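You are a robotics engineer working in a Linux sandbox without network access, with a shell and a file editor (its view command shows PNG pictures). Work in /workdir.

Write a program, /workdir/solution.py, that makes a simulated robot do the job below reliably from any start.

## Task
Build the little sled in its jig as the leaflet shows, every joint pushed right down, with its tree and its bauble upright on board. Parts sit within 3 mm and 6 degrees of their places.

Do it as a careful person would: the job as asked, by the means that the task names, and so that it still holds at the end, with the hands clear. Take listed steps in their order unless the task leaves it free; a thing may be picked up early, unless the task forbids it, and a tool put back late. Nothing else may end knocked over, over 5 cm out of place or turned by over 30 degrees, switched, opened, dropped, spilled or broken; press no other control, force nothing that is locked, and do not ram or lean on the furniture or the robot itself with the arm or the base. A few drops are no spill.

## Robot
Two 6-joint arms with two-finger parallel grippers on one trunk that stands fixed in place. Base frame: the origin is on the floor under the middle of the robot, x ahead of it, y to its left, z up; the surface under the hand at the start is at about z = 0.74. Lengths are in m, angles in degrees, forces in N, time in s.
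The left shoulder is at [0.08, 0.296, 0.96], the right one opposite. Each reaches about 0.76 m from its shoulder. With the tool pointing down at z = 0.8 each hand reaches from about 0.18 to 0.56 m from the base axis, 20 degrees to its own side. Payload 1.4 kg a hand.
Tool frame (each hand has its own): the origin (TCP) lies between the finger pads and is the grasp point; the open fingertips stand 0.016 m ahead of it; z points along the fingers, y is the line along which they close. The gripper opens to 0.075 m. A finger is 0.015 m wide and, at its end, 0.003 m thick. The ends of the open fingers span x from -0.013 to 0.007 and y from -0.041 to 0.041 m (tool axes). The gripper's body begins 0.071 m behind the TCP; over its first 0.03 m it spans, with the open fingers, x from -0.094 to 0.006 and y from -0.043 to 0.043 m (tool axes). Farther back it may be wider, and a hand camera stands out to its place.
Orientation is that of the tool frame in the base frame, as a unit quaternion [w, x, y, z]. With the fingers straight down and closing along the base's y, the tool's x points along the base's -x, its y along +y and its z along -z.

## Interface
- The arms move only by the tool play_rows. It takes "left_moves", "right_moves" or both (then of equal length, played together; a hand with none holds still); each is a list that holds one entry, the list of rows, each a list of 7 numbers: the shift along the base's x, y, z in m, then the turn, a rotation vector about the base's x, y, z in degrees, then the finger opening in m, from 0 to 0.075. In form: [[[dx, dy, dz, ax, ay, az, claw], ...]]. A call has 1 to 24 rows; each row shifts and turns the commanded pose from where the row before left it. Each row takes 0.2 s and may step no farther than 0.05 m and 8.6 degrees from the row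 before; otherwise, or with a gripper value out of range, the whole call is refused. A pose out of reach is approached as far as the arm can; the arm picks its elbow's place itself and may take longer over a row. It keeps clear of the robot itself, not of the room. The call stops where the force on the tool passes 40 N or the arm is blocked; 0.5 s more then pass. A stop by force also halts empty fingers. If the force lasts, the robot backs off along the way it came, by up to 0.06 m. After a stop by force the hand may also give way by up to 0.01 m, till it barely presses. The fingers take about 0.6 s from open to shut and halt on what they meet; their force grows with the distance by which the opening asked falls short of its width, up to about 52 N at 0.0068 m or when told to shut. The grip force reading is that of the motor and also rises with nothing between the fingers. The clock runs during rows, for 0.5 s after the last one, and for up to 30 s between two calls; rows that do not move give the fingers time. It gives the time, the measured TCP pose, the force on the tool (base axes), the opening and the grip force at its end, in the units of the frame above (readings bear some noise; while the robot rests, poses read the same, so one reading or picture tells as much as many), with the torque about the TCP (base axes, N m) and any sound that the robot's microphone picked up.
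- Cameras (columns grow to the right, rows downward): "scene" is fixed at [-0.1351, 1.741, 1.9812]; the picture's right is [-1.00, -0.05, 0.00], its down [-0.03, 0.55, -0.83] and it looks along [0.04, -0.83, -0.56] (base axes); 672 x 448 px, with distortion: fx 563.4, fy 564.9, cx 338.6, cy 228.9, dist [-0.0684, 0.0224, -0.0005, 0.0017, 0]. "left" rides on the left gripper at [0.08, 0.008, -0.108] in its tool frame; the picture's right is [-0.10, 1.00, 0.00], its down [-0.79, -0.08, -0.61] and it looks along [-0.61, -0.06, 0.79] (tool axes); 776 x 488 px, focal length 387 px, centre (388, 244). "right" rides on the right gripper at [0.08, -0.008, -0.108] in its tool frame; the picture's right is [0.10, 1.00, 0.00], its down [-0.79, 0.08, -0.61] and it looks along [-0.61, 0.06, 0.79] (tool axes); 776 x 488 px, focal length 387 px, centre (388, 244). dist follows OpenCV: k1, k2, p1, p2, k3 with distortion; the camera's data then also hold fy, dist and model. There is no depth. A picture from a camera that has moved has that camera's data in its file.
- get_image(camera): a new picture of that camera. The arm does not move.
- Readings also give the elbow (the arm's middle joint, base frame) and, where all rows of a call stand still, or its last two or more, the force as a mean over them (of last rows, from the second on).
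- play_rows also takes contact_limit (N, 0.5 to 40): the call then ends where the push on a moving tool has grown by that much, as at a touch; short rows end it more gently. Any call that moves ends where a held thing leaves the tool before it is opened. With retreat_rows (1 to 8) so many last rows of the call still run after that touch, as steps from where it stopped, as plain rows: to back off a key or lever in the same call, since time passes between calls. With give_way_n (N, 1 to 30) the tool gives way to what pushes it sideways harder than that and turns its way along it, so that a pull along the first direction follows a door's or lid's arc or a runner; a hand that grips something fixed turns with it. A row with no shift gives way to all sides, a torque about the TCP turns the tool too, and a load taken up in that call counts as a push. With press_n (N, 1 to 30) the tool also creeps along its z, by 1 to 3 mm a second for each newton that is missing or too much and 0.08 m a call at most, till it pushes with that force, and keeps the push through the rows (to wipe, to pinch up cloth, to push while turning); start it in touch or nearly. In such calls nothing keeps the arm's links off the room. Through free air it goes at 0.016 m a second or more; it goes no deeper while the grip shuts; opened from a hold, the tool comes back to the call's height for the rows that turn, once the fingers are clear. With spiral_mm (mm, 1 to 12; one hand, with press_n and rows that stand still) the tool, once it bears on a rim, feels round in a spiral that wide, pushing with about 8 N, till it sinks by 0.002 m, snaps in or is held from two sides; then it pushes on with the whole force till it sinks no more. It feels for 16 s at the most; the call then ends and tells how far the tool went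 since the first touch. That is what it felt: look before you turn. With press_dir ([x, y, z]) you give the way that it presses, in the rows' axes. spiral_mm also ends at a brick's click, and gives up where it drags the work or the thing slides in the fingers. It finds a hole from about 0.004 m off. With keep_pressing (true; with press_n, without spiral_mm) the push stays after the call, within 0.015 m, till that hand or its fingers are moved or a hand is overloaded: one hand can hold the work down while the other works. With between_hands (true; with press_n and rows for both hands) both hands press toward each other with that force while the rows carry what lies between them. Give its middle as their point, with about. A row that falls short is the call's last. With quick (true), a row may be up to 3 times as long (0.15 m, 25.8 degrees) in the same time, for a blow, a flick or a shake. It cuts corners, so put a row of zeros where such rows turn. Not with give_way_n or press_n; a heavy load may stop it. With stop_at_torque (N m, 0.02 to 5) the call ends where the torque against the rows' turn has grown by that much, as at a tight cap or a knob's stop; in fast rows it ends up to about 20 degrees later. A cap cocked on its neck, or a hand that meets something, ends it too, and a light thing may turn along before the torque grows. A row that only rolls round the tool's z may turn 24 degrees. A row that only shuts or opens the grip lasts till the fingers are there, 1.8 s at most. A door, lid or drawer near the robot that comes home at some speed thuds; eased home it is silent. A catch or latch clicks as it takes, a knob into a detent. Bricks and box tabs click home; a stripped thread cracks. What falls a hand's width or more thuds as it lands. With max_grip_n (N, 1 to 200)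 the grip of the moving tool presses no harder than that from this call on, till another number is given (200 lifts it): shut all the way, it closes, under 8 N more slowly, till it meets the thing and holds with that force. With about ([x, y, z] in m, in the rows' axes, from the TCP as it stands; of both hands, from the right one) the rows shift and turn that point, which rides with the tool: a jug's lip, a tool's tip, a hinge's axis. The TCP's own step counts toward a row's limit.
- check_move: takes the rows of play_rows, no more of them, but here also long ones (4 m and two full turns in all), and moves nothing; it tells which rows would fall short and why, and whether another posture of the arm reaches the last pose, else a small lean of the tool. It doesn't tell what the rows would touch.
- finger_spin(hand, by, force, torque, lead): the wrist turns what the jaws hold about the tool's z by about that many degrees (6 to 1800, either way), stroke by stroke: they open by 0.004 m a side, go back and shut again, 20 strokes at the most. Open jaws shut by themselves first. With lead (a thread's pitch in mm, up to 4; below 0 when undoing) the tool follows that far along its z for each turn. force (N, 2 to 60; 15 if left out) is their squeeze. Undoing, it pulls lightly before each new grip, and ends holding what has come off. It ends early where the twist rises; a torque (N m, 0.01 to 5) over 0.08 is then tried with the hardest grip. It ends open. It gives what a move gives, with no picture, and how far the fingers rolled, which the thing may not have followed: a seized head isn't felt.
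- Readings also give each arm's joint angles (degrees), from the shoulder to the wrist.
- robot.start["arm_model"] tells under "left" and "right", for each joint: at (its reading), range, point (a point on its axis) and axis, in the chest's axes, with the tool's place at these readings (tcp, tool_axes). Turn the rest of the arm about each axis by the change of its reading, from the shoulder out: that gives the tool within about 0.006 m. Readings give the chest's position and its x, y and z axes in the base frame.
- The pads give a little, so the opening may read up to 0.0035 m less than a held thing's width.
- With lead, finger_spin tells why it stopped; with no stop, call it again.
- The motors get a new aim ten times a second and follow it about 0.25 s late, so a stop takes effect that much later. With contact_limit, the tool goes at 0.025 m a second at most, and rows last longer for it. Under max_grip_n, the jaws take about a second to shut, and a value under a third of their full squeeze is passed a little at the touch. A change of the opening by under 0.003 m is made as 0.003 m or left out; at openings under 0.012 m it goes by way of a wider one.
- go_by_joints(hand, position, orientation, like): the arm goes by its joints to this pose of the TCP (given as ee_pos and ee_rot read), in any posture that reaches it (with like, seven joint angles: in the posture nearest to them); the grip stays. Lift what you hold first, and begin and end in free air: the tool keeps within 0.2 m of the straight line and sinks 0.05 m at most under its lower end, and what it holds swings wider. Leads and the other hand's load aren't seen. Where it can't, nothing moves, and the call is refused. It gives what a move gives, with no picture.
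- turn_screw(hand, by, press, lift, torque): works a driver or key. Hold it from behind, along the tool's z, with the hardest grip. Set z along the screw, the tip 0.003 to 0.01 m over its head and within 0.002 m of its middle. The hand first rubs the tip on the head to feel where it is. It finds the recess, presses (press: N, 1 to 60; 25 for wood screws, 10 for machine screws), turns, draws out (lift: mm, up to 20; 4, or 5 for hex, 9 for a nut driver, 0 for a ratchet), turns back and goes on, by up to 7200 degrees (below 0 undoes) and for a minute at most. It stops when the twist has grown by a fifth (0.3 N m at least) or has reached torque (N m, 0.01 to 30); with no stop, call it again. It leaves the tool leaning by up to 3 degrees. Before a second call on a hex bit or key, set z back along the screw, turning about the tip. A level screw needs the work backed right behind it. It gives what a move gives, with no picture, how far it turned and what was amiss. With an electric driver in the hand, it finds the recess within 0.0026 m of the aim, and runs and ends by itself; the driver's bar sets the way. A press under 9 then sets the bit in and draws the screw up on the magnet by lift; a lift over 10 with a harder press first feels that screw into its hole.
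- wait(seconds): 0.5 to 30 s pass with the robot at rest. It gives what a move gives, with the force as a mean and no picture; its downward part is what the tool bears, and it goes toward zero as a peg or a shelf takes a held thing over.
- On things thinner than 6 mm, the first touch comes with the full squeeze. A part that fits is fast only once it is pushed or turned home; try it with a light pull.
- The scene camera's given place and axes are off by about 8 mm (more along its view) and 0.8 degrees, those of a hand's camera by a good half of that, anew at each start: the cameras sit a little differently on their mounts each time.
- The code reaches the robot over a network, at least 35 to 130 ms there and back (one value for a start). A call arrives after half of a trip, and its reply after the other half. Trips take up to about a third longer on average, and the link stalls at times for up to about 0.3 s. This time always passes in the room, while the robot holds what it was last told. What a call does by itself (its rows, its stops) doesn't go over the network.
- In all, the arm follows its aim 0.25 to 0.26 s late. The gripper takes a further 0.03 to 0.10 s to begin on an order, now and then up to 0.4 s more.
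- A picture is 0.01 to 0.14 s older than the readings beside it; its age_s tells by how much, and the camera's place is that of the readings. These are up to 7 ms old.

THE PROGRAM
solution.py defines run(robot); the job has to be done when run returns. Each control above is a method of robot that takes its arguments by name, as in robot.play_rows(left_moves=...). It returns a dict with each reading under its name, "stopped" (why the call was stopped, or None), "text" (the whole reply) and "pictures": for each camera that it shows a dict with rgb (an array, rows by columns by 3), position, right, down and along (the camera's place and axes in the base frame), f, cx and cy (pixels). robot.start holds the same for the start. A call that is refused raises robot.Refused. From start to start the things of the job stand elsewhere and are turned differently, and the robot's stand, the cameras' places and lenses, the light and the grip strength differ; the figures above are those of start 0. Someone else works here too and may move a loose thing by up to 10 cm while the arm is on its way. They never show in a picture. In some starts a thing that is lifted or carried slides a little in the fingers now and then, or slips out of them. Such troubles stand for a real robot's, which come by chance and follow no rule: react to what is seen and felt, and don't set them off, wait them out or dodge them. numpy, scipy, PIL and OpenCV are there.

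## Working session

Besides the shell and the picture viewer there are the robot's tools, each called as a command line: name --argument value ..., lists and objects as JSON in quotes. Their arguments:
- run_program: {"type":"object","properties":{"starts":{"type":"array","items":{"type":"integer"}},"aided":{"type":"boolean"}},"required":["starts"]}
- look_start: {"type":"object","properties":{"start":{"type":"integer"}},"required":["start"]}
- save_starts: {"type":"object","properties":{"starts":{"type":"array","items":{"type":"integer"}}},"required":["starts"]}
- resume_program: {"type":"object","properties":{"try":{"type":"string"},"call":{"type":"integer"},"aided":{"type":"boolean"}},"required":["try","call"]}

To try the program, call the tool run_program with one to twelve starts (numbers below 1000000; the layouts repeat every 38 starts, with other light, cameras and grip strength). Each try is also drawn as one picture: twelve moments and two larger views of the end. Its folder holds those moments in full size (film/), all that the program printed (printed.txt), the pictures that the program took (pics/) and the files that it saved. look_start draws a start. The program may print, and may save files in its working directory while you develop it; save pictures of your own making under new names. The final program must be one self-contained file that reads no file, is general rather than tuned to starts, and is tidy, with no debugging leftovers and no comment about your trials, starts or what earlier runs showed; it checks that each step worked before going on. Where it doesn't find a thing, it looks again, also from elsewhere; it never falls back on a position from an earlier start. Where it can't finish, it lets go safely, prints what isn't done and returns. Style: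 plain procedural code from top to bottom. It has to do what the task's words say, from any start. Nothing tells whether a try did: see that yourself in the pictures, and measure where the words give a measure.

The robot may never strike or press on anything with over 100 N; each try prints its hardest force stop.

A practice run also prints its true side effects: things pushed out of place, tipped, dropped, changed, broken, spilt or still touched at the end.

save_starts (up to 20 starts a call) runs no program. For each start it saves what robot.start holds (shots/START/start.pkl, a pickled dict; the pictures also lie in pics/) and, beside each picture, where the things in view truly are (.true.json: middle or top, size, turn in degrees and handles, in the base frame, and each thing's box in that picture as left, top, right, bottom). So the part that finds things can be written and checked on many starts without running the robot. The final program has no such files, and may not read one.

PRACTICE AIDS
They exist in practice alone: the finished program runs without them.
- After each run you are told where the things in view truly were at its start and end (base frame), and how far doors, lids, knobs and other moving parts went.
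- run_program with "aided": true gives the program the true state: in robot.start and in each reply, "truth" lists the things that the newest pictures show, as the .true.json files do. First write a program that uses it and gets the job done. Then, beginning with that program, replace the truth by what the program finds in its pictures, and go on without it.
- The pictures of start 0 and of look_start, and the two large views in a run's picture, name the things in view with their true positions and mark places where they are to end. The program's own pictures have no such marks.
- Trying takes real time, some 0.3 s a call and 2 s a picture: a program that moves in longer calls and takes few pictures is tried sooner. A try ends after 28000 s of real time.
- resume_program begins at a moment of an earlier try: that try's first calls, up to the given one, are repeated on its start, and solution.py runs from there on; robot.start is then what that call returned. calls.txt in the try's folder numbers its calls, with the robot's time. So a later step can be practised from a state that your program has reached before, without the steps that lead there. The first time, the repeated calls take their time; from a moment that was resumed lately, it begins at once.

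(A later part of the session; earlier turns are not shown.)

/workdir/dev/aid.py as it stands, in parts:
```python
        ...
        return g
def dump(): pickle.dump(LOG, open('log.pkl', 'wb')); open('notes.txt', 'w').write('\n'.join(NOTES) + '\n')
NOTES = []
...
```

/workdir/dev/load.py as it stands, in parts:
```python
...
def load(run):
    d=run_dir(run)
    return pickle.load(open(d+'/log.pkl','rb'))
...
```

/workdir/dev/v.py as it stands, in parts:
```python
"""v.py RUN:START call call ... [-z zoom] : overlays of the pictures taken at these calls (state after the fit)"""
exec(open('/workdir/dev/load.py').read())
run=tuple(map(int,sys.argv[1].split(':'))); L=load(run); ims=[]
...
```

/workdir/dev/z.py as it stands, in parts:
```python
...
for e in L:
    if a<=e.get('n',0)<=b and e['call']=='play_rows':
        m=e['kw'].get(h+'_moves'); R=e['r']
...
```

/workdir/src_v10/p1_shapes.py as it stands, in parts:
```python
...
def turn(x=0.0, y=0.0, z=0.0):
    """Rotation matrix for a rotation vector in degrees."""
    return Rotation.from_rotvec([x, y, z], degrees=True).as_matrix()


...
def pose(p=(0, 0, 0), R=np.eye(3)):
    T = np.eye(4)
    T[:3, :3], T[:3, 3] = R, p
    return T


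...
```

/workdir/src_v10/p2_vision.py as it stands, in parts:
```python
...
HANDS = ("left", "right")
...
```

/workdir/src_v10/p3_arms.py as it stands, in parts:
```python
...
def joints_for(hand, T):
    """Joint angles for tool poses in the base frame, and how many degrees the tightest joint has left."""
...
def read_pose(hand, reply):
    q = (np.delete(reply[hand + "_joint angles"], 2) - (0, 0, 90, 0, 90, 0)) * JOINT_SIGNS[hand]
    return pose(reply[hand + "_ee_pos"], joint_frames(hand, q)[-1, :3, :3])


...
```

```bash
cd /workdir && cat exp/old_nudge.py | head -40; cat > dev/t74.py <<'E'
exec(open('/workdir/dev/load.py').read())
rows=[]
for d in sorted(glob.glob('/workdir/runs/051_*/log.pkl')):
    L=pickle.load(open(d,'rb')); notes=open(d.replace('log.pkl','notes.txt')).read().splitlines()
    busy=set(); 
    marks=[(int(l.split()[0]),l.split()[1]) for l in notes if l]
    for (n0,a),(n1,b) in zip(marks,marks[1:]):
        if b in('pick','over','held'): busy|=set(range(n0,n1))
    aim={}; last={}
    for e in L:
        if e['call']=='snap': aim={h:e['arms'][h]['aim'].copy() for h in HANDS}
        if e['call']!='play_rows' or not aim: continue
        for h in HANDS:
            m=e['kw'].get(h+'_moves'); q=joints_for(h,read_pose(h,e['r']))[0]
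            if m:
                a0=joints_for(h,aim[h])[0]
                for row in m[0]: aim[h]=pose(aim[h][:3,3]+row[:3],turn(*row[3:6])@aim[h][:3,:3])
                a1=joints_for(h,aim[h])[0]
                if h in last and e['n'] in busy and not e['r']['stopped'] and len(m[0])<=4 and h=='left': rows.append((int(d.split('start')[1].split('/')[0]),e['n'],a0,a1,last[h],q))
            last[h]=q
pickle.dump(rows,open('/tmp/rows.pkl','wb')); print(len(rows))
W,H=500,330; im=np.full((2*H,3*W,3),255,'u1'); cols={s:tuple(map(int,np.random.default_rng(s).integers(0,200,3))) for s in set(r[0] for r in rows)}
for j in range(6):
    ox,oy=(j%3)*W+W//2,(j//3)*H+H//2; cv2.line(im,(ox-240,oy),(ox+240,oy),(200,200,200)); cv2.line(im,(ox,oy-160),(ox,oy+160),(200,200,200))
    for k in(-.5,.5): cv2.line(im,(ox-240,int(oy-k*150)),(ox+240,int(oy-k*150)),(230,230,230))
    for k in(-1,1): cv2.line(im,(ox+k*120,oy-160),(ox+k*120,oy+160),(230,230,230))
    for s,n,a0,a1,q0,q1 in rows:
        x,y=a1[j]-q0[j],a1[j]-q1[j]
        if abs(x)<2 and abs(y)<1.05: cv2.circle(im,(int(ox+x*120),int(oy-y*150)),2,cols[s],-1)
cv2.imwrite('/tmp/f.png',im)
E
python3 dev/t74.py
```

```text
def old_nudge(hand, T):
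    """Moves the command by what the joints still lack of the posture for T, and a little more where they turn back."""
    arm = ARMS[hand]
    miss, lead = posture_for(hand, T) - arm["joints"], joints_for(hand, arm["aim"])[0] - arm["joints"]
    way = np.sign(miss) * (abs(miss) > DEAD_BAND)
    lead = np.where(way * lead < FRICTION * abs(way), (lead + way * FRICTION) / 2, lead)
    return play(hand, [joint_frames(hand, arm["joints"] + lead + miss * np.where(abs(miss) > 0.6, 1, 0.8))[-1]], rest=1, stride=0.015)


FRICTION = np.array([0.08, 0.2, 0.1, 0.15, 0.15, 0.15])
DEAD_BAND = np.array([0.03, 0.03, 0.03, 0.06, 0.06, 0.15])
1121
```

View /tmp/f.png

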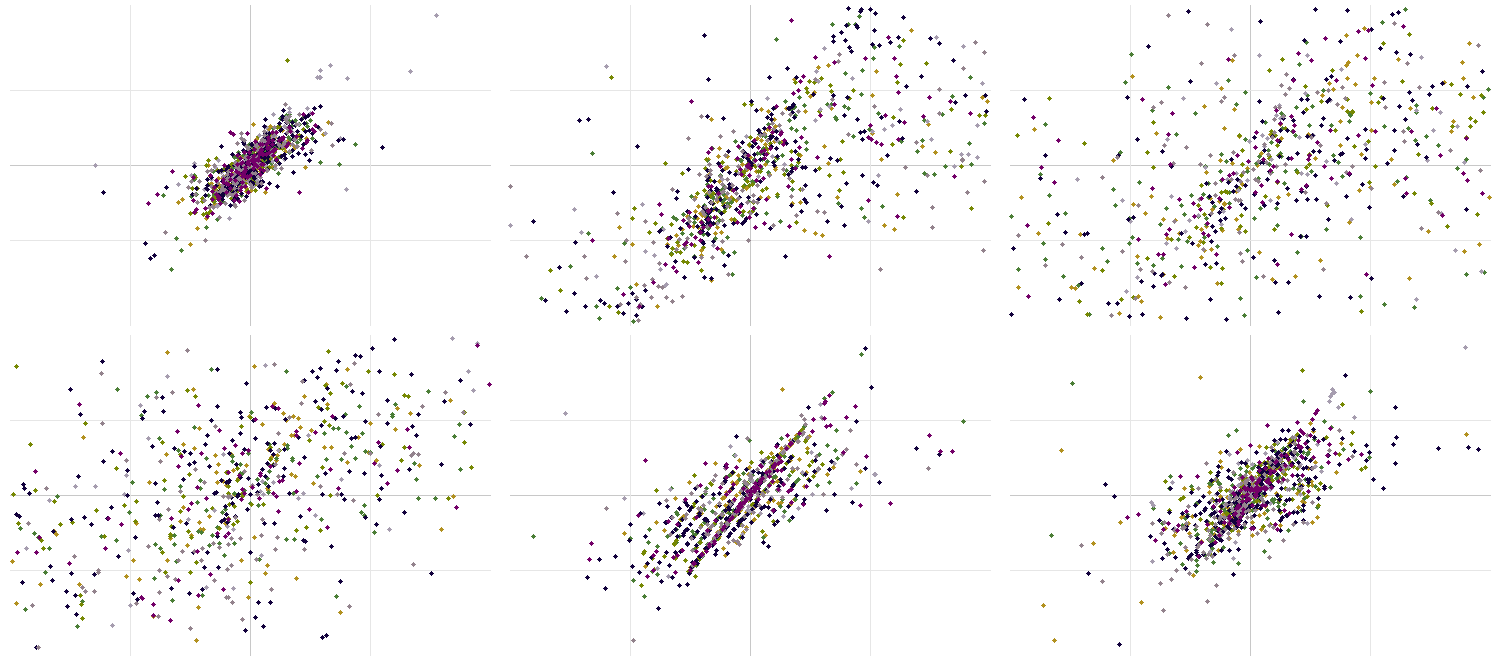

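```bash
cd /workdir && ls && wc -l src/* 2>/dev/null; cat build.py; ls runs | tail -12
```

```text
build.py
dev
exp
pics
runs
shots
solution.py
src
src_v10
src_v8
src_v9
start0
tab.py
tab2.py
   316 src/p1_shapes.py
   251 src/p2_vision.py
   238 src/p3_arms.py
   157 src/p4_routes.py
   196 src/p5_grasps.py
   289 src/p6_find.py
   161 src/p7_survey.py
   365 src/p8_hands.py
   210 src/p9_job.py
  2183 total
import sys,glob
parts=sorted(glob.glob('/workdir/src/p*.py'))
s=''.join(open(p).read() if i==0 else '\n'+open(p).read() for i,p in enumerate(parts))
for extra in sys.argv[1:]: s+='\n'+open(extra).read()
open('/workdir/solution.py','w').write(s)
compile(s,'solution.py','exec'); print(len(s.splitlines()),'lines')

import dis,builtins,types
code=compile(s,'solution.py','exec'); used=set(); made=set(dir(builtins))
def walk(c,top):
    for i in dis.get_instructions(c):
        if i.opname in('LOAD_GLOBAL','LOAD_NAME'): used.add(i.argval)
        if i.opname in('STORE_NAME','STORE_GLOBAL'): made.add(i.argval)
    for k in c.co_consts:
        if isinstance(k,types.CodeType): walk(k,False)
walk(code,True)
print('undefined:',sorted(used-made)); print('unused:',sorted(made-used-set(dir(builtins))) if len(sys.argv)==1 else '')
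050_start91
050_start92
050_start93
050_start94
051_start114
051_start118
051_start121
051_start123
051_start124
051_start126
051_start128
051_start150
```

```bash
cd /workdir && cat src/p8_hands.py src/p9_job.py
```

```text
# ---------------------------------------------------------------- watching the work

STILL, LOOSE, IN_HAND = spread(0.7, 0.4, 0.3, 0.2), spread(5, 4, 1, 1.5), np.array([2 * MM, 0.4 * MM, 2 * MM, 1, 3, 1])
ON_SLED, IN_SLOT = spread(1.3, 0.8, 0.8), np.array([1.2 * MM, 0.3 * MM, 0.6 * MM, 2.5, 0.5, 0.2])


def reseat(name):
    """A built part is sought from its drawn place, slid along as last seen; a runner may lean in its slot."""
    thing, drawn = THINGS[name], drawn_place(name)
    aside = 3 * (thing["kind"] != "runner")
    thing["T"] = shifted(drawn, (gap(drawn, thing["T"])[:3] / MM).clip((-6, -aside, 0), (1, aside, 0)) * MM)
    thing["sd"] = ON_SLED if aside else IN_SLOT


def observe(hands, point, doubts={}, stages=NEAR, strained=None, reach=0.13):
    """Takes new pictures and fits the things around a point; those in doubts may be off by so much.
    A strained arm bends unseen by its motors, so its pose is taken from the pictures and nothing is learnt."""
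    views = [look(hand) for hand in hands]
    for view in views:
        view["prior"] = view["prior"] + np.diag(spread(1.5, 0.4) ** 2) * (view["hand"] == strained)
    names = [name for name, thing in THINGS.items() if name != "leaflet" and
             (name in doubts or distance_to(thing["shape"], place_of(name), point[None], reach + 0.05)[0] < reach)]
    for name in names:
        THINGS[name]["sd"] = doubts.get(name, FIXED if name == "jig" else STILL)
        if name in STATE["built"] and name not in doubts:
            reseat(name)
    result = fit(views, names, stages) if names else {}
    count = sum(n for name, (_, n) in result.items() if not THINGS[name]["hand"])
    if sum(share * n for name, (share, n) in result.items() if not THINGS[name]["hand"]) > 0.55 * count > 15:
        for view in views:
            if view["hand"] == strained:
                ARMS[strained]["T"] = view["T"]
            else:
                learn(view)
    STATE["latest"] = views
    return {name: share * count / (count + 3) for name, (share, count) in result.items()}


def set_fingers(hand, claw):
    """Opens or shuts empty fingers, after rising off whatever stands between or beside them."""
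    T = ARMS[hand]["T"]
    sweep = np.concatenate([gripper_balls(width) for width in np.linspace(ARMS[hand]["width"], claw, 6)])
    if clearance(moved_balls(T, sweep)) < 8 * MM:
        glide(hand, lifted(hand, T, way_out(T), 0.035))
    play(hand, [], claw=claw, rest=1)


def watch(hand, point, poses):
    """Puts the other hand where it sees a point across this hand's line of sight, out of the way of its poses."""
    other = other_than(hand)
    busy = np.concatenate([arm_balls(hand, posture_for(hand, T)) for T in poses])
    busy[:, 3] += 0.015 + 0.035 * (THINGS[ARMS[hand]["holds"]]["kind"] in SWAY)
    natural = heading(point - apply(STATE["base"], SHOULDERS[other]))
    bearing = natural + 0.6 * ((heading(poses[0][:, 1]) - natural + 90) % 180 - 90)
    camera = ARMS[other]["T"] @ ARMS[other]["camera"]
    seen = apply(inv(camera), point)
    if 0.2 < seen[2] < 0.42 and abs(seen[0]) < 0.45 * seen[2] and -0.5 < seen[1] / seen[2] < -0.12 \
            and abs(heading(point - camera[:3, 3]) - bearing) < 22 and ball_gap(arm_balls(other), busy) > ARM_GAP:
        return HANDS
    for T in islice(viewpoints(other, point, bearing, 33, busy), 3):
        if travel(other, T, False):
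            return HANDS
    if ball_gap(arm_balls(other), busy) < ARM_GAP:
        travel(other, parking_pose(other), False)
    return (hand,)


def look_down(point, sides):
    """Views of the table around a point, from above and from so many degrees to the side."""
    views = []
    for side in sides:
        for hand in sorted(HANDS, key=lambda h: norm(apply(STATE["base"], SHOULDERS[h]) - point)):
            other, bearing = other_than(hand), heading(point - apply(STATE["base"], SHOULDERS[hand])) + side
            parked = arm_balls(other, posture_for(other, parking_pose(other)))
            set_fingers(hand, CLAW_ROOM)
            if any(travel(hand, T) for T in islice(viewpoints(hand, point, bearing, 70 - abs(side) / 2, parked), 2)):
                observe([hand], point, {}, WIDE, reach=0.25)
                views.append(study(STATE["latest"][0]))
                break
    return views


def search(name, kind, point):
    """Looks for a part around a point, then all over the table; in the end a fair guess has to do.
    Returns whether it was found."""
    THINGS.pop(name, None)
    tour = [apply(STATE["base"], (x, y, TABLE)) for y, x in product((0.35, 0.05, -0.25, -0.52), (0.33, 0.58))]
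    views, guess = [], best_of()
    for points, sides, reach in (([point], (-25, 30), 0.16), ([point], (-55,), 0.16), (tour, (0,), 2)):
        views += [view for there in points for view in look_down(there, sides)]
        spots = table_spots(views + STATE["views"], 0.005, 0.2 if reach < 1 else 0.08)
        spots = spots[norm(spots - point * (1, 1, 0)) < reach]
        for look_for in (guess_on_table, guess_askew)[:1 + (len(sides) == 1)]:
            guess = best_of(guess, look_for(name, kind, views, spots)) if views and guess[0] < 1 else guess
        if guess[0] > 1:
            break
    return enter(name, kind, guess, FAIR)


# ---------------------------------------------------------------- taking and setting down

SQUEEZE = {"tree": 32, "bauble": 12}
MATCH = {"runner": 0.6, "bearer": 0.58, "wide slat": 0.75, "narrow slat": 0.78, "backrest": 0.68, "tow bar": 0.52,
         "tree": 0.45, "bauble": 0.3}


def lifted(hand, T, way, height):
    """T moved along a way by so much, or by as much as the arm can reach."""
    poses = np.array([shifted(T, way * h) for h in np.linspace(height, 0, 12)])
    return poses[np.argmax(rough_joints(hand, poses)[1] > 2)]


def holding(hand):
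    arm = ARMS[hand]
    return arm["width"] > 0.5 * arm["pinch"] and arm["squeeze"] > 2


def take_hold(hand, name):
    """Enters that the fingers have shut on a thing, which centres it between them."""
    arm, thing, pinch = ARMS[hand], THINGS[name], ARMS[hand]["grasp"]
    miss = twist_of(inv(arm["T"]) @ thing["T"] @ pinch)
    thing.update(hand=hand, in_hand=twist(miss * (1, 0, 1, 0, 1, 0)) @ inv(pinch))
    arm["holds"] = name


def let_go(hand):
    """Takes the load off the arm, opens the fingers and draws them out."""
    arm = ARMS[hand]
    relax(hand)
    if arm["holds"]:
        THINGS[arm["holds"]].update(T=place_of(arm["holds"]), hand=None)
    arm["holds"] = None
    play(hand, [], claw=arm["width"] + CLAW_ROOM, rest=4, max_grip_n=200)
    start, way = arm["T"], way_out(arm["T"])
    nudge(hand, lifted(hand, start, way, 0.006))
    glide(hand, lifted(hand, start, way, HOVER), stride=0.012)


def grasp(name, move, match):
    """Shuts the fingers on a thing as planned, if its edges match so well there. Returns what went wrong, if anything."""
    hand, thing = move["hand"], THINGS[name]
    arm, thing["T"] = ARMS[hand], move["from"]
    arm.update(grasp=move["grasp"], pinch=move["width"])
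    pinch = move["lean"] @ move["grasp"]
    set_fingers(hand, move["width"] + CLAW_ROOM + 2 * abs(move["lean"][0, 2]) * bounds_of(thing["shape"])[1][2])
    scoop = max(-clearance(moved_balls(thing["T"] @ pinch, gripper_balls(arm["claw"])), ()), 0)
    grip = lambda out: lifted(hand, shifted(thing["T"] @ pinch, UP * scoop), way_out(thing["T"] @ pinch), out)
    if not travel(hand, grip(HOVER)):
        return "no way"
    for doubt, stages, outs in ((LOOSE, WIDE, [0.02]), (LOOSE / 2, WIDE[1:], [0.02, 0.009, 0]), (LOOSE / 3, NEAR, [0])):
        share = observe([hand], thing["T"][:3, 3], {name: doubt}, stages)[name]
        note("pick", name, "%.2f" % share, mm(gap(move["from"], thing["T"])), mm(gap(grip(0), arm["T"])))
        if doubt is LOOSE and (share < match or not alike(thing["kind"], thing["T"], move["from"], 0.012)):
            return "moved"
        if any(settle(hand, grip(out), (1.8 if out else 1.1) * MM) for out in outs):
            break
    if miss_of(hand, grip(0)) > 4 * MM:
        let_go(hand)
        return "blocked"
    if scoop:
        bear(hand, arm["T"], arm["T"][:3, 3], [-2.5 * UP])
        play(hand, [], claw=0, rest=7, max_grip_n=7)
    play(hand, [], claw=0, rest=7, max_grip_n=SQUEEZE.get(thing["kind"], 200))
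    note("width", arm["width"], arm["squeeze"], mm(gap(grip(0), arm["T"])))
    if not -6 * MM < arm["width"] - move["width"] < 3 * MM:
        let_go(hand)
        return "missed"
    thing["T"] = thing["T"] @ move["lean"]
    take_hold(hand, name)
    return None


def lift(hand):
    """Raises what the hand holds straight up. Returns what went wrong, if anything."""
    start = ARMS[hand]["T"]
    nudge(hand, shifted(start, UP * 0.008))
    glide(hand, lifted(hand, start, UP, HOVER), stride=0.012)
    return None if holding(hand) else "dropped"


def measure_in_hand(hands, name, point):
    """Finds how the held part sits in the fingers, even if it has slid. Returns whether it was made out."""
    thing, enough = THINGS[name], MATCH[THINGS[name]["kind"]]
    guess = thing["in_hand"]
    best = observe(hands, point, {name: IN_HAND}, WIDE)[name], thing["in_hand"]
    for angle, x, z in product((0, -12, 12, -26, 26), (0, -8, 8), (0, 8)) if best[0] < enough else ():
        thing["in_hand"] = at(x, 0, z) @ pose(R=turn(y=angle)) @ guess
        share, count = fit([dict(view) for view in STATE["latest"]], [name], WIDE)[name]
        best = max(best, (share * count / (count + 3), thing["in_hand"]), key=lambda found: found[0])
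    thing["in_hand"] = best[1]
    note("held", name, "%.2f" % best[0], mm(twist_of(best[1] @ inv(guess))))
    return best[0] > enough - 0.1


def touch_down(hand, grip, lowest):
    """Lowers the grip toward its goal in small steps, till something holds it up or it is at the lowest height."""
    arm = ARMS[hand]
    for _ in range(20):
        target = max(arm["T"][2, 3] - grip[2, 3] - 3 * MM, lowest)
        stopped = settle(hand, shifted(grip, UP * target), 0.7 * MM, 2)
        if stopped or arm["T"][2, 3] - grip[2, 3] - target > 1.3 * MM or target == lowest:
            break
    note("down", mm(gap(grip, arm["T"])))


def bear(hand, grip, point, loads, rock=np.zeros(3)):
    """Bears on a point with one load (N) after the other, while the grip stays as high over its goal as
    it is and rocks once about that point (by a rotation vector)."""
    offset, aims = UP * (ARMS[hand]["T"][2, 3] - grip[2, 3]), []
    for load, (x, y) in zip(loads, arc(0, 0, 1, 45, 360, len(loads) - 1) + [(0, 0)]):
        T = pose(point + offset, turn(*(rock * y + UP * 0.7 * norm(rock) * x))) @ pose(-point) @ grip
        aims.append(loaded_aim(hand, T, load, point + offset))
    return play(hand, aims, rest=1, stride=0.022)


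# How a part goes in: the point that stands for its joints, the height (mm) at which they may first touch and
# that under which they have found their way, the force with which it feels for that and the most that takes
# it home, and how it is rocked while it feels.
FITS = {"runner": (X * 30, 8, 5.5, 4, 7, 0.6 * Y), "bearer": (UP * 10, 20, 18.5, 3, 28, 1.0 * X),
        "backrest": (UP * 10, 20, 18.5, 3, 28, 1.0 * X), "wide slat": (UP * 0, 10, 8.3, 3, 22, 1.0 * Y),
        "narrow slat": (UP * 0, 10, 8.3, 3, 22, 1.0 * Y), "tow bar": (UP * 0, 15, 11, 2, 18, 1.2 * X),
        "tree": (UP * 0, 11, 9.8, 4, 20, 1.5 * Y), "bauble": (UP * 0, 6, 4, 1.5, 1.5, 0 * Y)}
HOME, SWAY, RAKE = 0.7, {"bearer": 0.75, "backrest": 0.4}, {"tow bar": 0.65}


def joint_of(kind, T):
    return apply(T, FITS[kind][0] * MM)


def joint_offset(hands, name, place, tag=()):
    """Measures how far (mm) the joints of the held part stand from their place."""
    thing = THINGS[name]
    result = observe(hands, joint_of(thing["kind"], place), {name: IN_HAND / 3}, strained=thing["hand"])
    joint = (joint_of(thing["kind"], place_of(name)) - joint_of(thing["kind"], place)) / MM
    note("  ", *tag, joint, mm(gap(place, place_of(name)))[3:], *[mm(gap(drawn_place(n), THINGS[n]["T"]))[[0, 2, 3] if THINGS[n]["kind"] == "runner" else [0, 1, 2]] for n in STATE["built"]][-3:], "%.2f" % result[name], "ADRIFT" * ARMS[thing["hand"]]["adrift"])
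    return joint


def feel_in(hand, hands, name, goal):
    """Stirs and rocks the held part under a light push till it drops into its joints. Returns whether it did."""
    thing = THINGS[name]
    _, _, found, feel, _, rock = FITS[thing["kind"]]
    side, force, last = np.zeros(2), 1.5, None
    for tries in range(14):
        joint = joint_offset(hands, name, goal, ("feel", np.r_[side, force]))
        if joint[2] < found or not holding(hand):
            break
        if tries:
            side = (side - (0.06 + 0.03 * force) * (2 * joint[:2] - last[:2])).clip(-1 - 0.25 * force, 1 + 0.25 * force)
            force = min(1.1 * force + 1, feel)
        stir, last = min(0.25 + 0.15 * tries, 1.5), joint
        loads = [np.r_[side + stir * np.array([y, x]), -force] for x, y in arc(0, 0, 1, 45, 360, 8) + [(0, 0)]]
        if bear(hand, goal @ inv(thing["in_hand"]), joint_of(thing["kind"], goal), loads, rock):
            break
    return joint[2] < found


def drive_home(hand, hands, name, place, ahead):
    """Pushes the held part down its joints, so much (mm) ahead of its place while that is still free. A snug
    joint makes the sled lean, so where the part stalls the push grows and sways it upright; the push on the
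    tow bar is raked, or the sled would tip. Returns whether it got home."""
    thing, force, stalls, last, finished = THINGS[name], 2.0, 0, np.inf, False
    most, point, loads = FITS[thing["kind"]][4], joint_of(thing["kind"], place), [np.zeros(3)]
    for _ in range(36):
        x, y, height = joint_offset(hands, name, place, ("drive", loads[-1], len(loads)))
        stalls, last = (0 if last - height > 1 else stalls + 1), height
        home = height < HOME and (abs(y) < 1.3 or thing["kind"] != "bearer")
        if home and finished or force == most and stalls > 3 or not holding(hand):
            break
        if home:
            force, finished = min(1.3 * force + 3, most), True
        elif stalls and force < most:
            force, stalls = min(1.14 * force + 1.2, most), 1
        along = (-ahead - x) / max(height - 11, 3) if height > 9 else 0.05 - 0.1 * x
        along = RAKE[thing["kind"]] * min(force / 5, 1) if thing["kind"] in RAKE else np.clip(along, -0.3, 0.4)
        loads = [force * np.array([along, np.clip(-0.12 * y, -0.35, 0.35) * min(1, 6 / force), -1])]
        if stalls and force > 4 and not home and thing["kind"] in SWAY:
            sway = min(SWAY[thing["kind"]] * force, 10) * min(0.4 + 0.3 * abs(y), 1)
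            loads = [loads[0] * (1, 0, 1) - Y * np.sign(y) * sway] * 2 + loads
        if bear(hand, place @ inv(thing["in_hand"]), point, loads):
            break
    return height < 2 * HOME


def straighten(hand, hands, name, place):
    """Eases a seated part sideways, and the leaning sled with it, till it stands over its place."""
    thing, side = THINGS[name], 0.0
    for _ in range(9):
        if bear(hand, place @ inv(thing["in_hand"]), joint_of(thing["kind"], place), [np.array([0, side, -2.0])]):
            break
        y = joint_offset(hands, name, place, ("straighten", side))[1]
        if abs(y) < 0.7 or not holding(hand):
            break
        side = np.clip(side - np.sign(y) * min(0.3 + 0.3 * abs(y), 1), -6, 6)


def seat(hand, hands, name, place):
    """Drives the held part home, straightens the sled and lets go."""
    kind = THINGS[name]["kind"]
    drive_home(hand, hands, name, place, 1.4 * (kind == "bearer" and len(STATE["built"]) == 2))
    if kind not in ("runner", "bauble"):
        straighten(hand, hands, name, place)
    keep(name + " in")
    leave(hand, hands, name)


def leave(hand, hands, name):
    seen = place_of(name)
    let_go(hand)
    THINGS[name]["T"] = seen
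    observe(hands, apply(seen, middle_of(THINGS[name]["kind"])), {name: spread(2, 2)})


def has_room(hand, T):
    """Whether the arm reaches T, and the fingers fit in there."""
    balls = moved_balls(T, gripper_balls(ARMS[hand]["width"]))
    return rough_joints(hand, T)[1] > -1 and clearance(balls) > -2 * MM


def put(name, move, goal_now):
    """Carries the held thing over its place, measures it there and sets it in. Returns what went wrong, if anything."""
    hand, thing = move["hand"], THINGS[name]
    arm, entry = ARMS[hand], FITS[thing["kind"]][1] * MM if move["final"] else 2 * MM
    grip = lambda height: lifted(hand, goal_now() @ inv(thing["in_hand"]), UP, height)
    if not travel(hand, grip(entry + 0.025)):
        return "no way"
    point = apply(goal_now(), middle_of(thing["kind"]))
    hands = watch(hand, point, [grip(0), grip(HOVER)])
    if not holding(hand):
        return "dropped"
    if not (measure_in_hand(hands, name, point) and has_room(hand, grip(0))) and move["final"]:
        return "badly held"
    for i in range(4):
        settle(hand, grip(entry + 3 * MM))
        share = observe(hands, point, {name: IN_HAND / (2 + i)})[name]
        miss = gap(shifted(goal_now(), UP * (entry + 3 * MM)), place_of(name))
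        note("over", name, "%.2f" % share, "miss", mm(miss))
        if not holding(hand):
            return "dropped"
        if norm(miss[:2]) < (0.7 + 0.2 * i) * MM * (1 if move["final"] else 4):
            break
    keep(name + " over")
    resync(hand)
    touch_down(hand, grip(0), FITS[thing["kind"]][2] * MM - MM if move["final"] else -1.5 * MM)
    if not move["final"]:
        leave(hand, hands, name)
    elif feel_in(hand, hands, name, goal_now()):
        seat(hand, hands, name, move["to"])
    else:
        relax(hand)
        return lift(hand) or "not in"
    return None


def set_aside(hand, name, origin):
    """Lays the held part on a free stretch of the table, or else back where it came from."""
    thing = THINGS[name]
    poses = np.array([T for rest, cost in resting_places(name) if cost < 3 for T in twins(thing["kind"], rest)]).reshape(-1, 4, 4)
    grips = poses @ inv(thing["in_hand"])
    worth = np.minimum(rough_joints(hand, grips)[1], 12) / 12 - grips[:, 2, 2]
    roomy = (poses[k] for k in np.argsort(-worth)[:60] if has_room(hand, grips[k]))
    for T in [*islice(roomy, 3), origin]:
        if holding(hand) and not put(name, {"hand": hand, "final": False}, lambda: T):
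            break

# ---------------------------------------------------------------- the job

STEPS = [("runner", at(0, -GAUGE, 8)), ("runner", at(0, GAUGE, 8)), ("bearer", at(POST, 0, 38)), ("bearer", at(-POST, 0, 38)),
         ("wide slat", at(0, 0, 60)), ("narrow slat", at(0, -PEG, 60)), ("narrow slat", at(0, PEG, 60)),
         ("backrest", at(BACK_POST, 0, 38)), ("tow bar", at(FORK, 0, 64)), ("tree", at(TREE_HOLE, 0, 55)),
         ("bauble", at(BAUBLE_HOLE, 0, 86))]
CARRIED_BY = {"bearer": ("runner", Y * GAUGE), "backrest": ("runner", Y * GAUGE), "tow bar": ("runner", Y * GAUGE),
              "wide slat": ("bearer", X * POST), "narrow slat": ("bearer", X * POST),
              "tree": ("wide slat", X * 10), "bauble": ("wide slat", X * 10)}


def drift_of(kind, place):
    """How the joints for a part stand off their drawn places, as a level move of the world."""
    if kind not in CARRIED_BY:
        return at(-2.5)
    carrier, half = CARRIED_BY[kind]
    joints, moved = place[:3, 3] + UP * 0.01 + np.array([half, -half]) * MM, []
    for joint in joints:
        name = min((n for n in STATE["built"] if THINGS[n]["kind"] == carrier), key=lambda n: norm(STATE["built"][n][:3, 3] - joint))
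        drawn = nearest_twin(carrier, STATE["built"][name], THINGS[name]["T"])
        moved.append(apply(THINGS[name]["T"] @ inv(drawn), joint))
    R = turn(z=np.clip(heading(moved[0] - moved[1]) - heading(half), -0.7, 0.7))
    return pose((np.mean(moved, 0) - R @ joints.mean(0)) * (1, 1, 0) - X * 2.3 * MM * (kind == "bearer" and len(STATE["built"]) == 2), R)


def drawn_place(name):
    return nearest_twin(THINGS[name]["kind"], STATE["built"][name], THINGS[name]["T"])


def shun(kind, move, dislike):
    """Adds a cost to the grasps that are like one that failed."""
    grasps, failed = grasps_of(kind)[0], twins(kind, at()) @ move["grasp"]
    like = ((grasps[:, :3, 2] @ failed[:, :3, 2].T > 0.97) & (grasps[:, :3, 1] @ failed[:, :3, 1].T > 0.9)
            & (cdist(grasps[:, :3, 3], failed[:, :3, 3]) < 0.015)).any(1)
    dislike.reshape(2, -1)[HANDS.index(move["hand"])] += 5 * like


def goals_for(kind, place):
    return [(place, 0)] + [(place @ pose(R=turn(y=a)), 2 - 0.7 * a) for a in (-4, -8, -12, -16) if kind == "backrest"]


def make_way(name):
    """Moves a loose part that keeps the fingers from this one. Returns whether there was one to move."""
    loose = [n for n in THINGS if THINGS[n]["kind"] in PARTS and n != name and n not in STATE["built"]]
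    loose.sort(key=lambda n: norm(THINGS[n]["T"][:3, 3] - THINGS[name]["T"][:3, 3]))
    return any(grasp_cost(name, n) < grasp_cost(name) - 1 and move_aside(n) for n in loose[:3])


def move_aside(name):
    return bring(name, THINGS[name]["kind"], dict(STEPS)[THINGS[name]["kind"]], aside=True)


def bring(name, kind, place, aside=False):
    """Brings a part into its place, or only aside, whatever happens to it on the way. Returns whether it got there."""
    dislike, match = np.zeros(2 * len(grasps_of(kind)[0])), MATCH[kind]
    if name not in THINGS:
        search(name, kind, place[:3, 3])
    for _ in range(9):
        if kind == "bauble" and name in THINGS and search(name, kind, THINGS[name]["T"][:3, 3]):
            note("cap", mm(twist_of(THINGS[name]["T"])))
            if THINGS[name]["T"][2, 2] > np.cos(np.radians(5)) and THINGS[name]["T"][2, 3] < 0.05:
                THINGS[name]["T"] = pose(THINGS[name]["T"][:3, 3])
        move = name in THINGS and plan_move(name, goals_for(kind, place), dislike, False if aside else None)
        note(name, "plan", move and (move["hand"], move["final"], "%.1f" % move["cost"], "%.0f" % (move["width"] / MM)), move and mm(twist_of(move["to"] @ move["grasp"] @ pose(R=DOWNWARD))))
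        if not move and name in THINGS and not aside and make_way(name):
            continue
        if not move:
            return False
        hand, goal_now = move["hand"], lambda: (drift_of(kind, place) if move["final"] else at()) @ move["to"]
        trouble = grasp(name, move, match) or lift(hand) or put(name, move, goal_now)
        if trouble == "not in":
            note("TROUBLE", trouble)
            trouble = put(name, move, goal_now)
        if not trouble and (aside or move["final"]):
            STATE["built"].update({} if aside else {name: place})
            return True
        if trouble: note("TROUBLE", trouble)
        if trouble and ARMS[hand]["holds"] and holding(hand):
            shun(kind, move, dislike)
            set_aside(hand, name, move["from"])
        if ARMS[hand]["holds"] and holding(hand):
            return False
        if ARMS[hand]["holds"] or trouble in ("moved", "missed"):
            last = place_of(name) if ARMS[hand]["holds"] else move["from"]
            ARMS[hand]["holds"] = None
            if search(name, kind, apply(last, middle_of(kind))):
                match -= 0.1 * alike(kind, THINGS[name]["T"], move["from"], 3 * MM)
            note("SEARCH", name in THINGS and mm(gap(last, THINGS[name]["T"])))
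        if trouble in ("no way", "blocked", "missed"):
            shun(kind, move, dislike)
    return False


def inspect():
    """Measures the sled. Returns the built parts that are not seen in their places, and those that don't sit right."""
    shares, gone, amiss = observe(HANDS, UP * 0.05, {}, WIDE[1:]), [], []
    if "bauble" in STATE["built"]:
        find_cap(STATE["latest"], 30)
        shares["bauble"] = colour_score(SHAPES["bauble"], THINGS["bauble"]["T"][None], STATE["latest"], 100)[0]
    for name in STATE["built"]:
        kind, T, drawn = THINGS[name]["kind"], THINGS[name]["T"], drawn_place(name)
        offset, half = gap(drawn, T), CARRIED_BY.get(kind, (None, X * 80))[1]
        height = offset[2] / MM + abs(turn(*offset[3:]) @ half)[2] * (kind != "bauble")
        astray = norm(apply(T, middle_of(kind)) - apply(drawn, middle_of(kind))) / MM * (kind != "bauble")
        slant = np.degrees(np.arccos(min(T[:3, 2] @ drawn[:3, 2], 1))) * (kind != "tow bar")
        if kind == "bearer" and "wide slat" in STATE["built"]:
            continue
        if shares[name] < MATCH[kind] - 0.15:
            gone.append(name)
        elif height > 2.1 or astray > 2.4 or slant > 4.5:
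            amiss.append(name)
    note("sled", *["%s%s(%s|%.1f)" % (n[0], n[-1], " ".join("%.1f" % x for x in mm(gap(drawn_place(n), THINGS[n]["T"]))), shares[n]) for n in STATE["built"]])
    note_truth()
    if gone or amiss: note("FAULT", gone, amiss)
    return gone, amiss


def look_over_sled():
    """Puts the hands where they see the sled from either side."""
    for hand, side in zip(HANDS, (-35, 35)):
        other, middle = other_than(hand), UP * 0.05
        busy = arm_balls(other, posture_for(other, parking_pose(other)) if hand == HANDS[0] else None)
        bearing = heading(middle - apply(STATE["base"], SHOULDERS[hand])) + side / 2
        set_fingers(hand, CLAW_ROOM)
        any(travel(hand, T, hand == HANDS[0]) for T in islice(viewpoints(hand, middle, bearing, 42, busy), 3))


def press_again(name):
    """Takes hold of a built part where it is and drives it home."""
    place = STATE["built"].pop(name)
    move = plan_move(name, [(place, 0)], 0, True)
    note(name, "again", move and (move["hand"], "%.1f" % move["cost"]))
    if move and not grasp(name, move, 0):
        grip = ARMS[move["hand"]]["T"]
        seat(move["hand"], watch(move["hand"], place[:3, 3], [grip, shifted(grip, UP * HOVER)]), name, move["to"])
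    STATE["built"][name] = place


def came_off(name):
    """Looks for a built part that is not seen in its place. Returns whether it lies somewhere else."""
    drawn, thing, place = drawn_place(name), THINGS.pop(name), STATE["built"].pop(name)
    kind, views = thing["kind"], [study(view) for view in STATE["latest"]]
    if not enter(name, kind, guess_among(name, kind, views, drawn[None], 4 * MM, 1, spread(3, 3, 4, 5), spread(3, 3))):
        search(name, kind, place[:3, 3])
    away = not alike(kind, THINGS.setdefault(name, thing)["T"], drawn, 0.015)
    STATE["built"].update({} if away else {name: place})
    return away


def mend(closely):
    """Checks the sled and puts right what is wrong with it. Returns the parts that stay wrong."""
    if not closely and not any(inspect()):
        return []
    for tries_left in (2, 1, 0):
        look_over_sled()
        gone, amiss = inspect()
        keep("sled %d %d" % (len(STATE["built"]), tries_left))
        if not gone + amiss or not tries_left:
            return gone + amiss
        kinds = {THINGS[name]["kind"]: name for name in STATE["built"]}
        carriers = [CARRIED_BY[kind][0] for kind in kinds if kind in CARRIED_BY]
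        name = (gone + amiss)[0]
        kind, place = THINGS[name]["kind"], STATE["built"][name]
        if name in gone and kind not in carriers and came_off(name) or kind == "bauble":
            STATE["built"].pop(name, None)
            if not bring(name, kind, place):
                return [name]
        elif kind in carriers and kind != "wide slat":
            press_again(kinds.get("wide slat", kinds["bearer"]))
        else:
            press_again(name)


def hemmed_in():
    """The parts that the growing sled would put out of reach."""
    steps = [(name, place) for name, (_, place) in zip((n for kind in PARTS for n in names_of(kind)), STEPS) if name in THINGS]
    before, names = {name: (THINGS[name]["T"], grasp_cost(name)) for name, _ in steps}, []
    for name, place in steps:
        names += [name] * bool(grasp_cost(name) > before[name][1] + MOVE_COST)
        THINGS[name]["T"] = place
    for name, (T, _) in before.items():
        THINGS[name]["T"] = T
    return names


def build():
    """Goes through the leaflet's steps. Returns what is left undone."""
    for name in hemmed_in() if not STATE["built"] else ():
        move_aside(name)
    for number, (kind, place) in enumerate(STEPS):
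        if number < len(STATE["built"]): continue
        left = [name for name in names_of(kind) if name not in STATE["built"]]
        left.sort(key=lambda name: norm(THINGS[name]["T"][:3, 3] - place[:3, 3]) if name in THINGS else np.inf)
        if not bring(left[0], kind, place):
            return [f"{kind} not fitted" for kind, _ in STEPS[number:]]
        keep(left[0] + " end")
        wrong = mend(number == len(STEPS) - 1)
        if len(STATE["built"]) <= number:
            return [f"{name} came off" for name in wrong] + [f"{kind} not fitted" for kind, _ in STEPS[number + 1:]]
    return [f"{name} does not sit right" for name in wrong]


def clear_hands():
    for hand in HANDS:
        if ARMS[hand]["holds"]:
            glide(hand, shifted(ARMS[hand]["T"], -UP * 0.25), contact_limit=8)
            let_go(hand)
    for hand in HANDS:
        travel(hand, parking_pose(hand))
```

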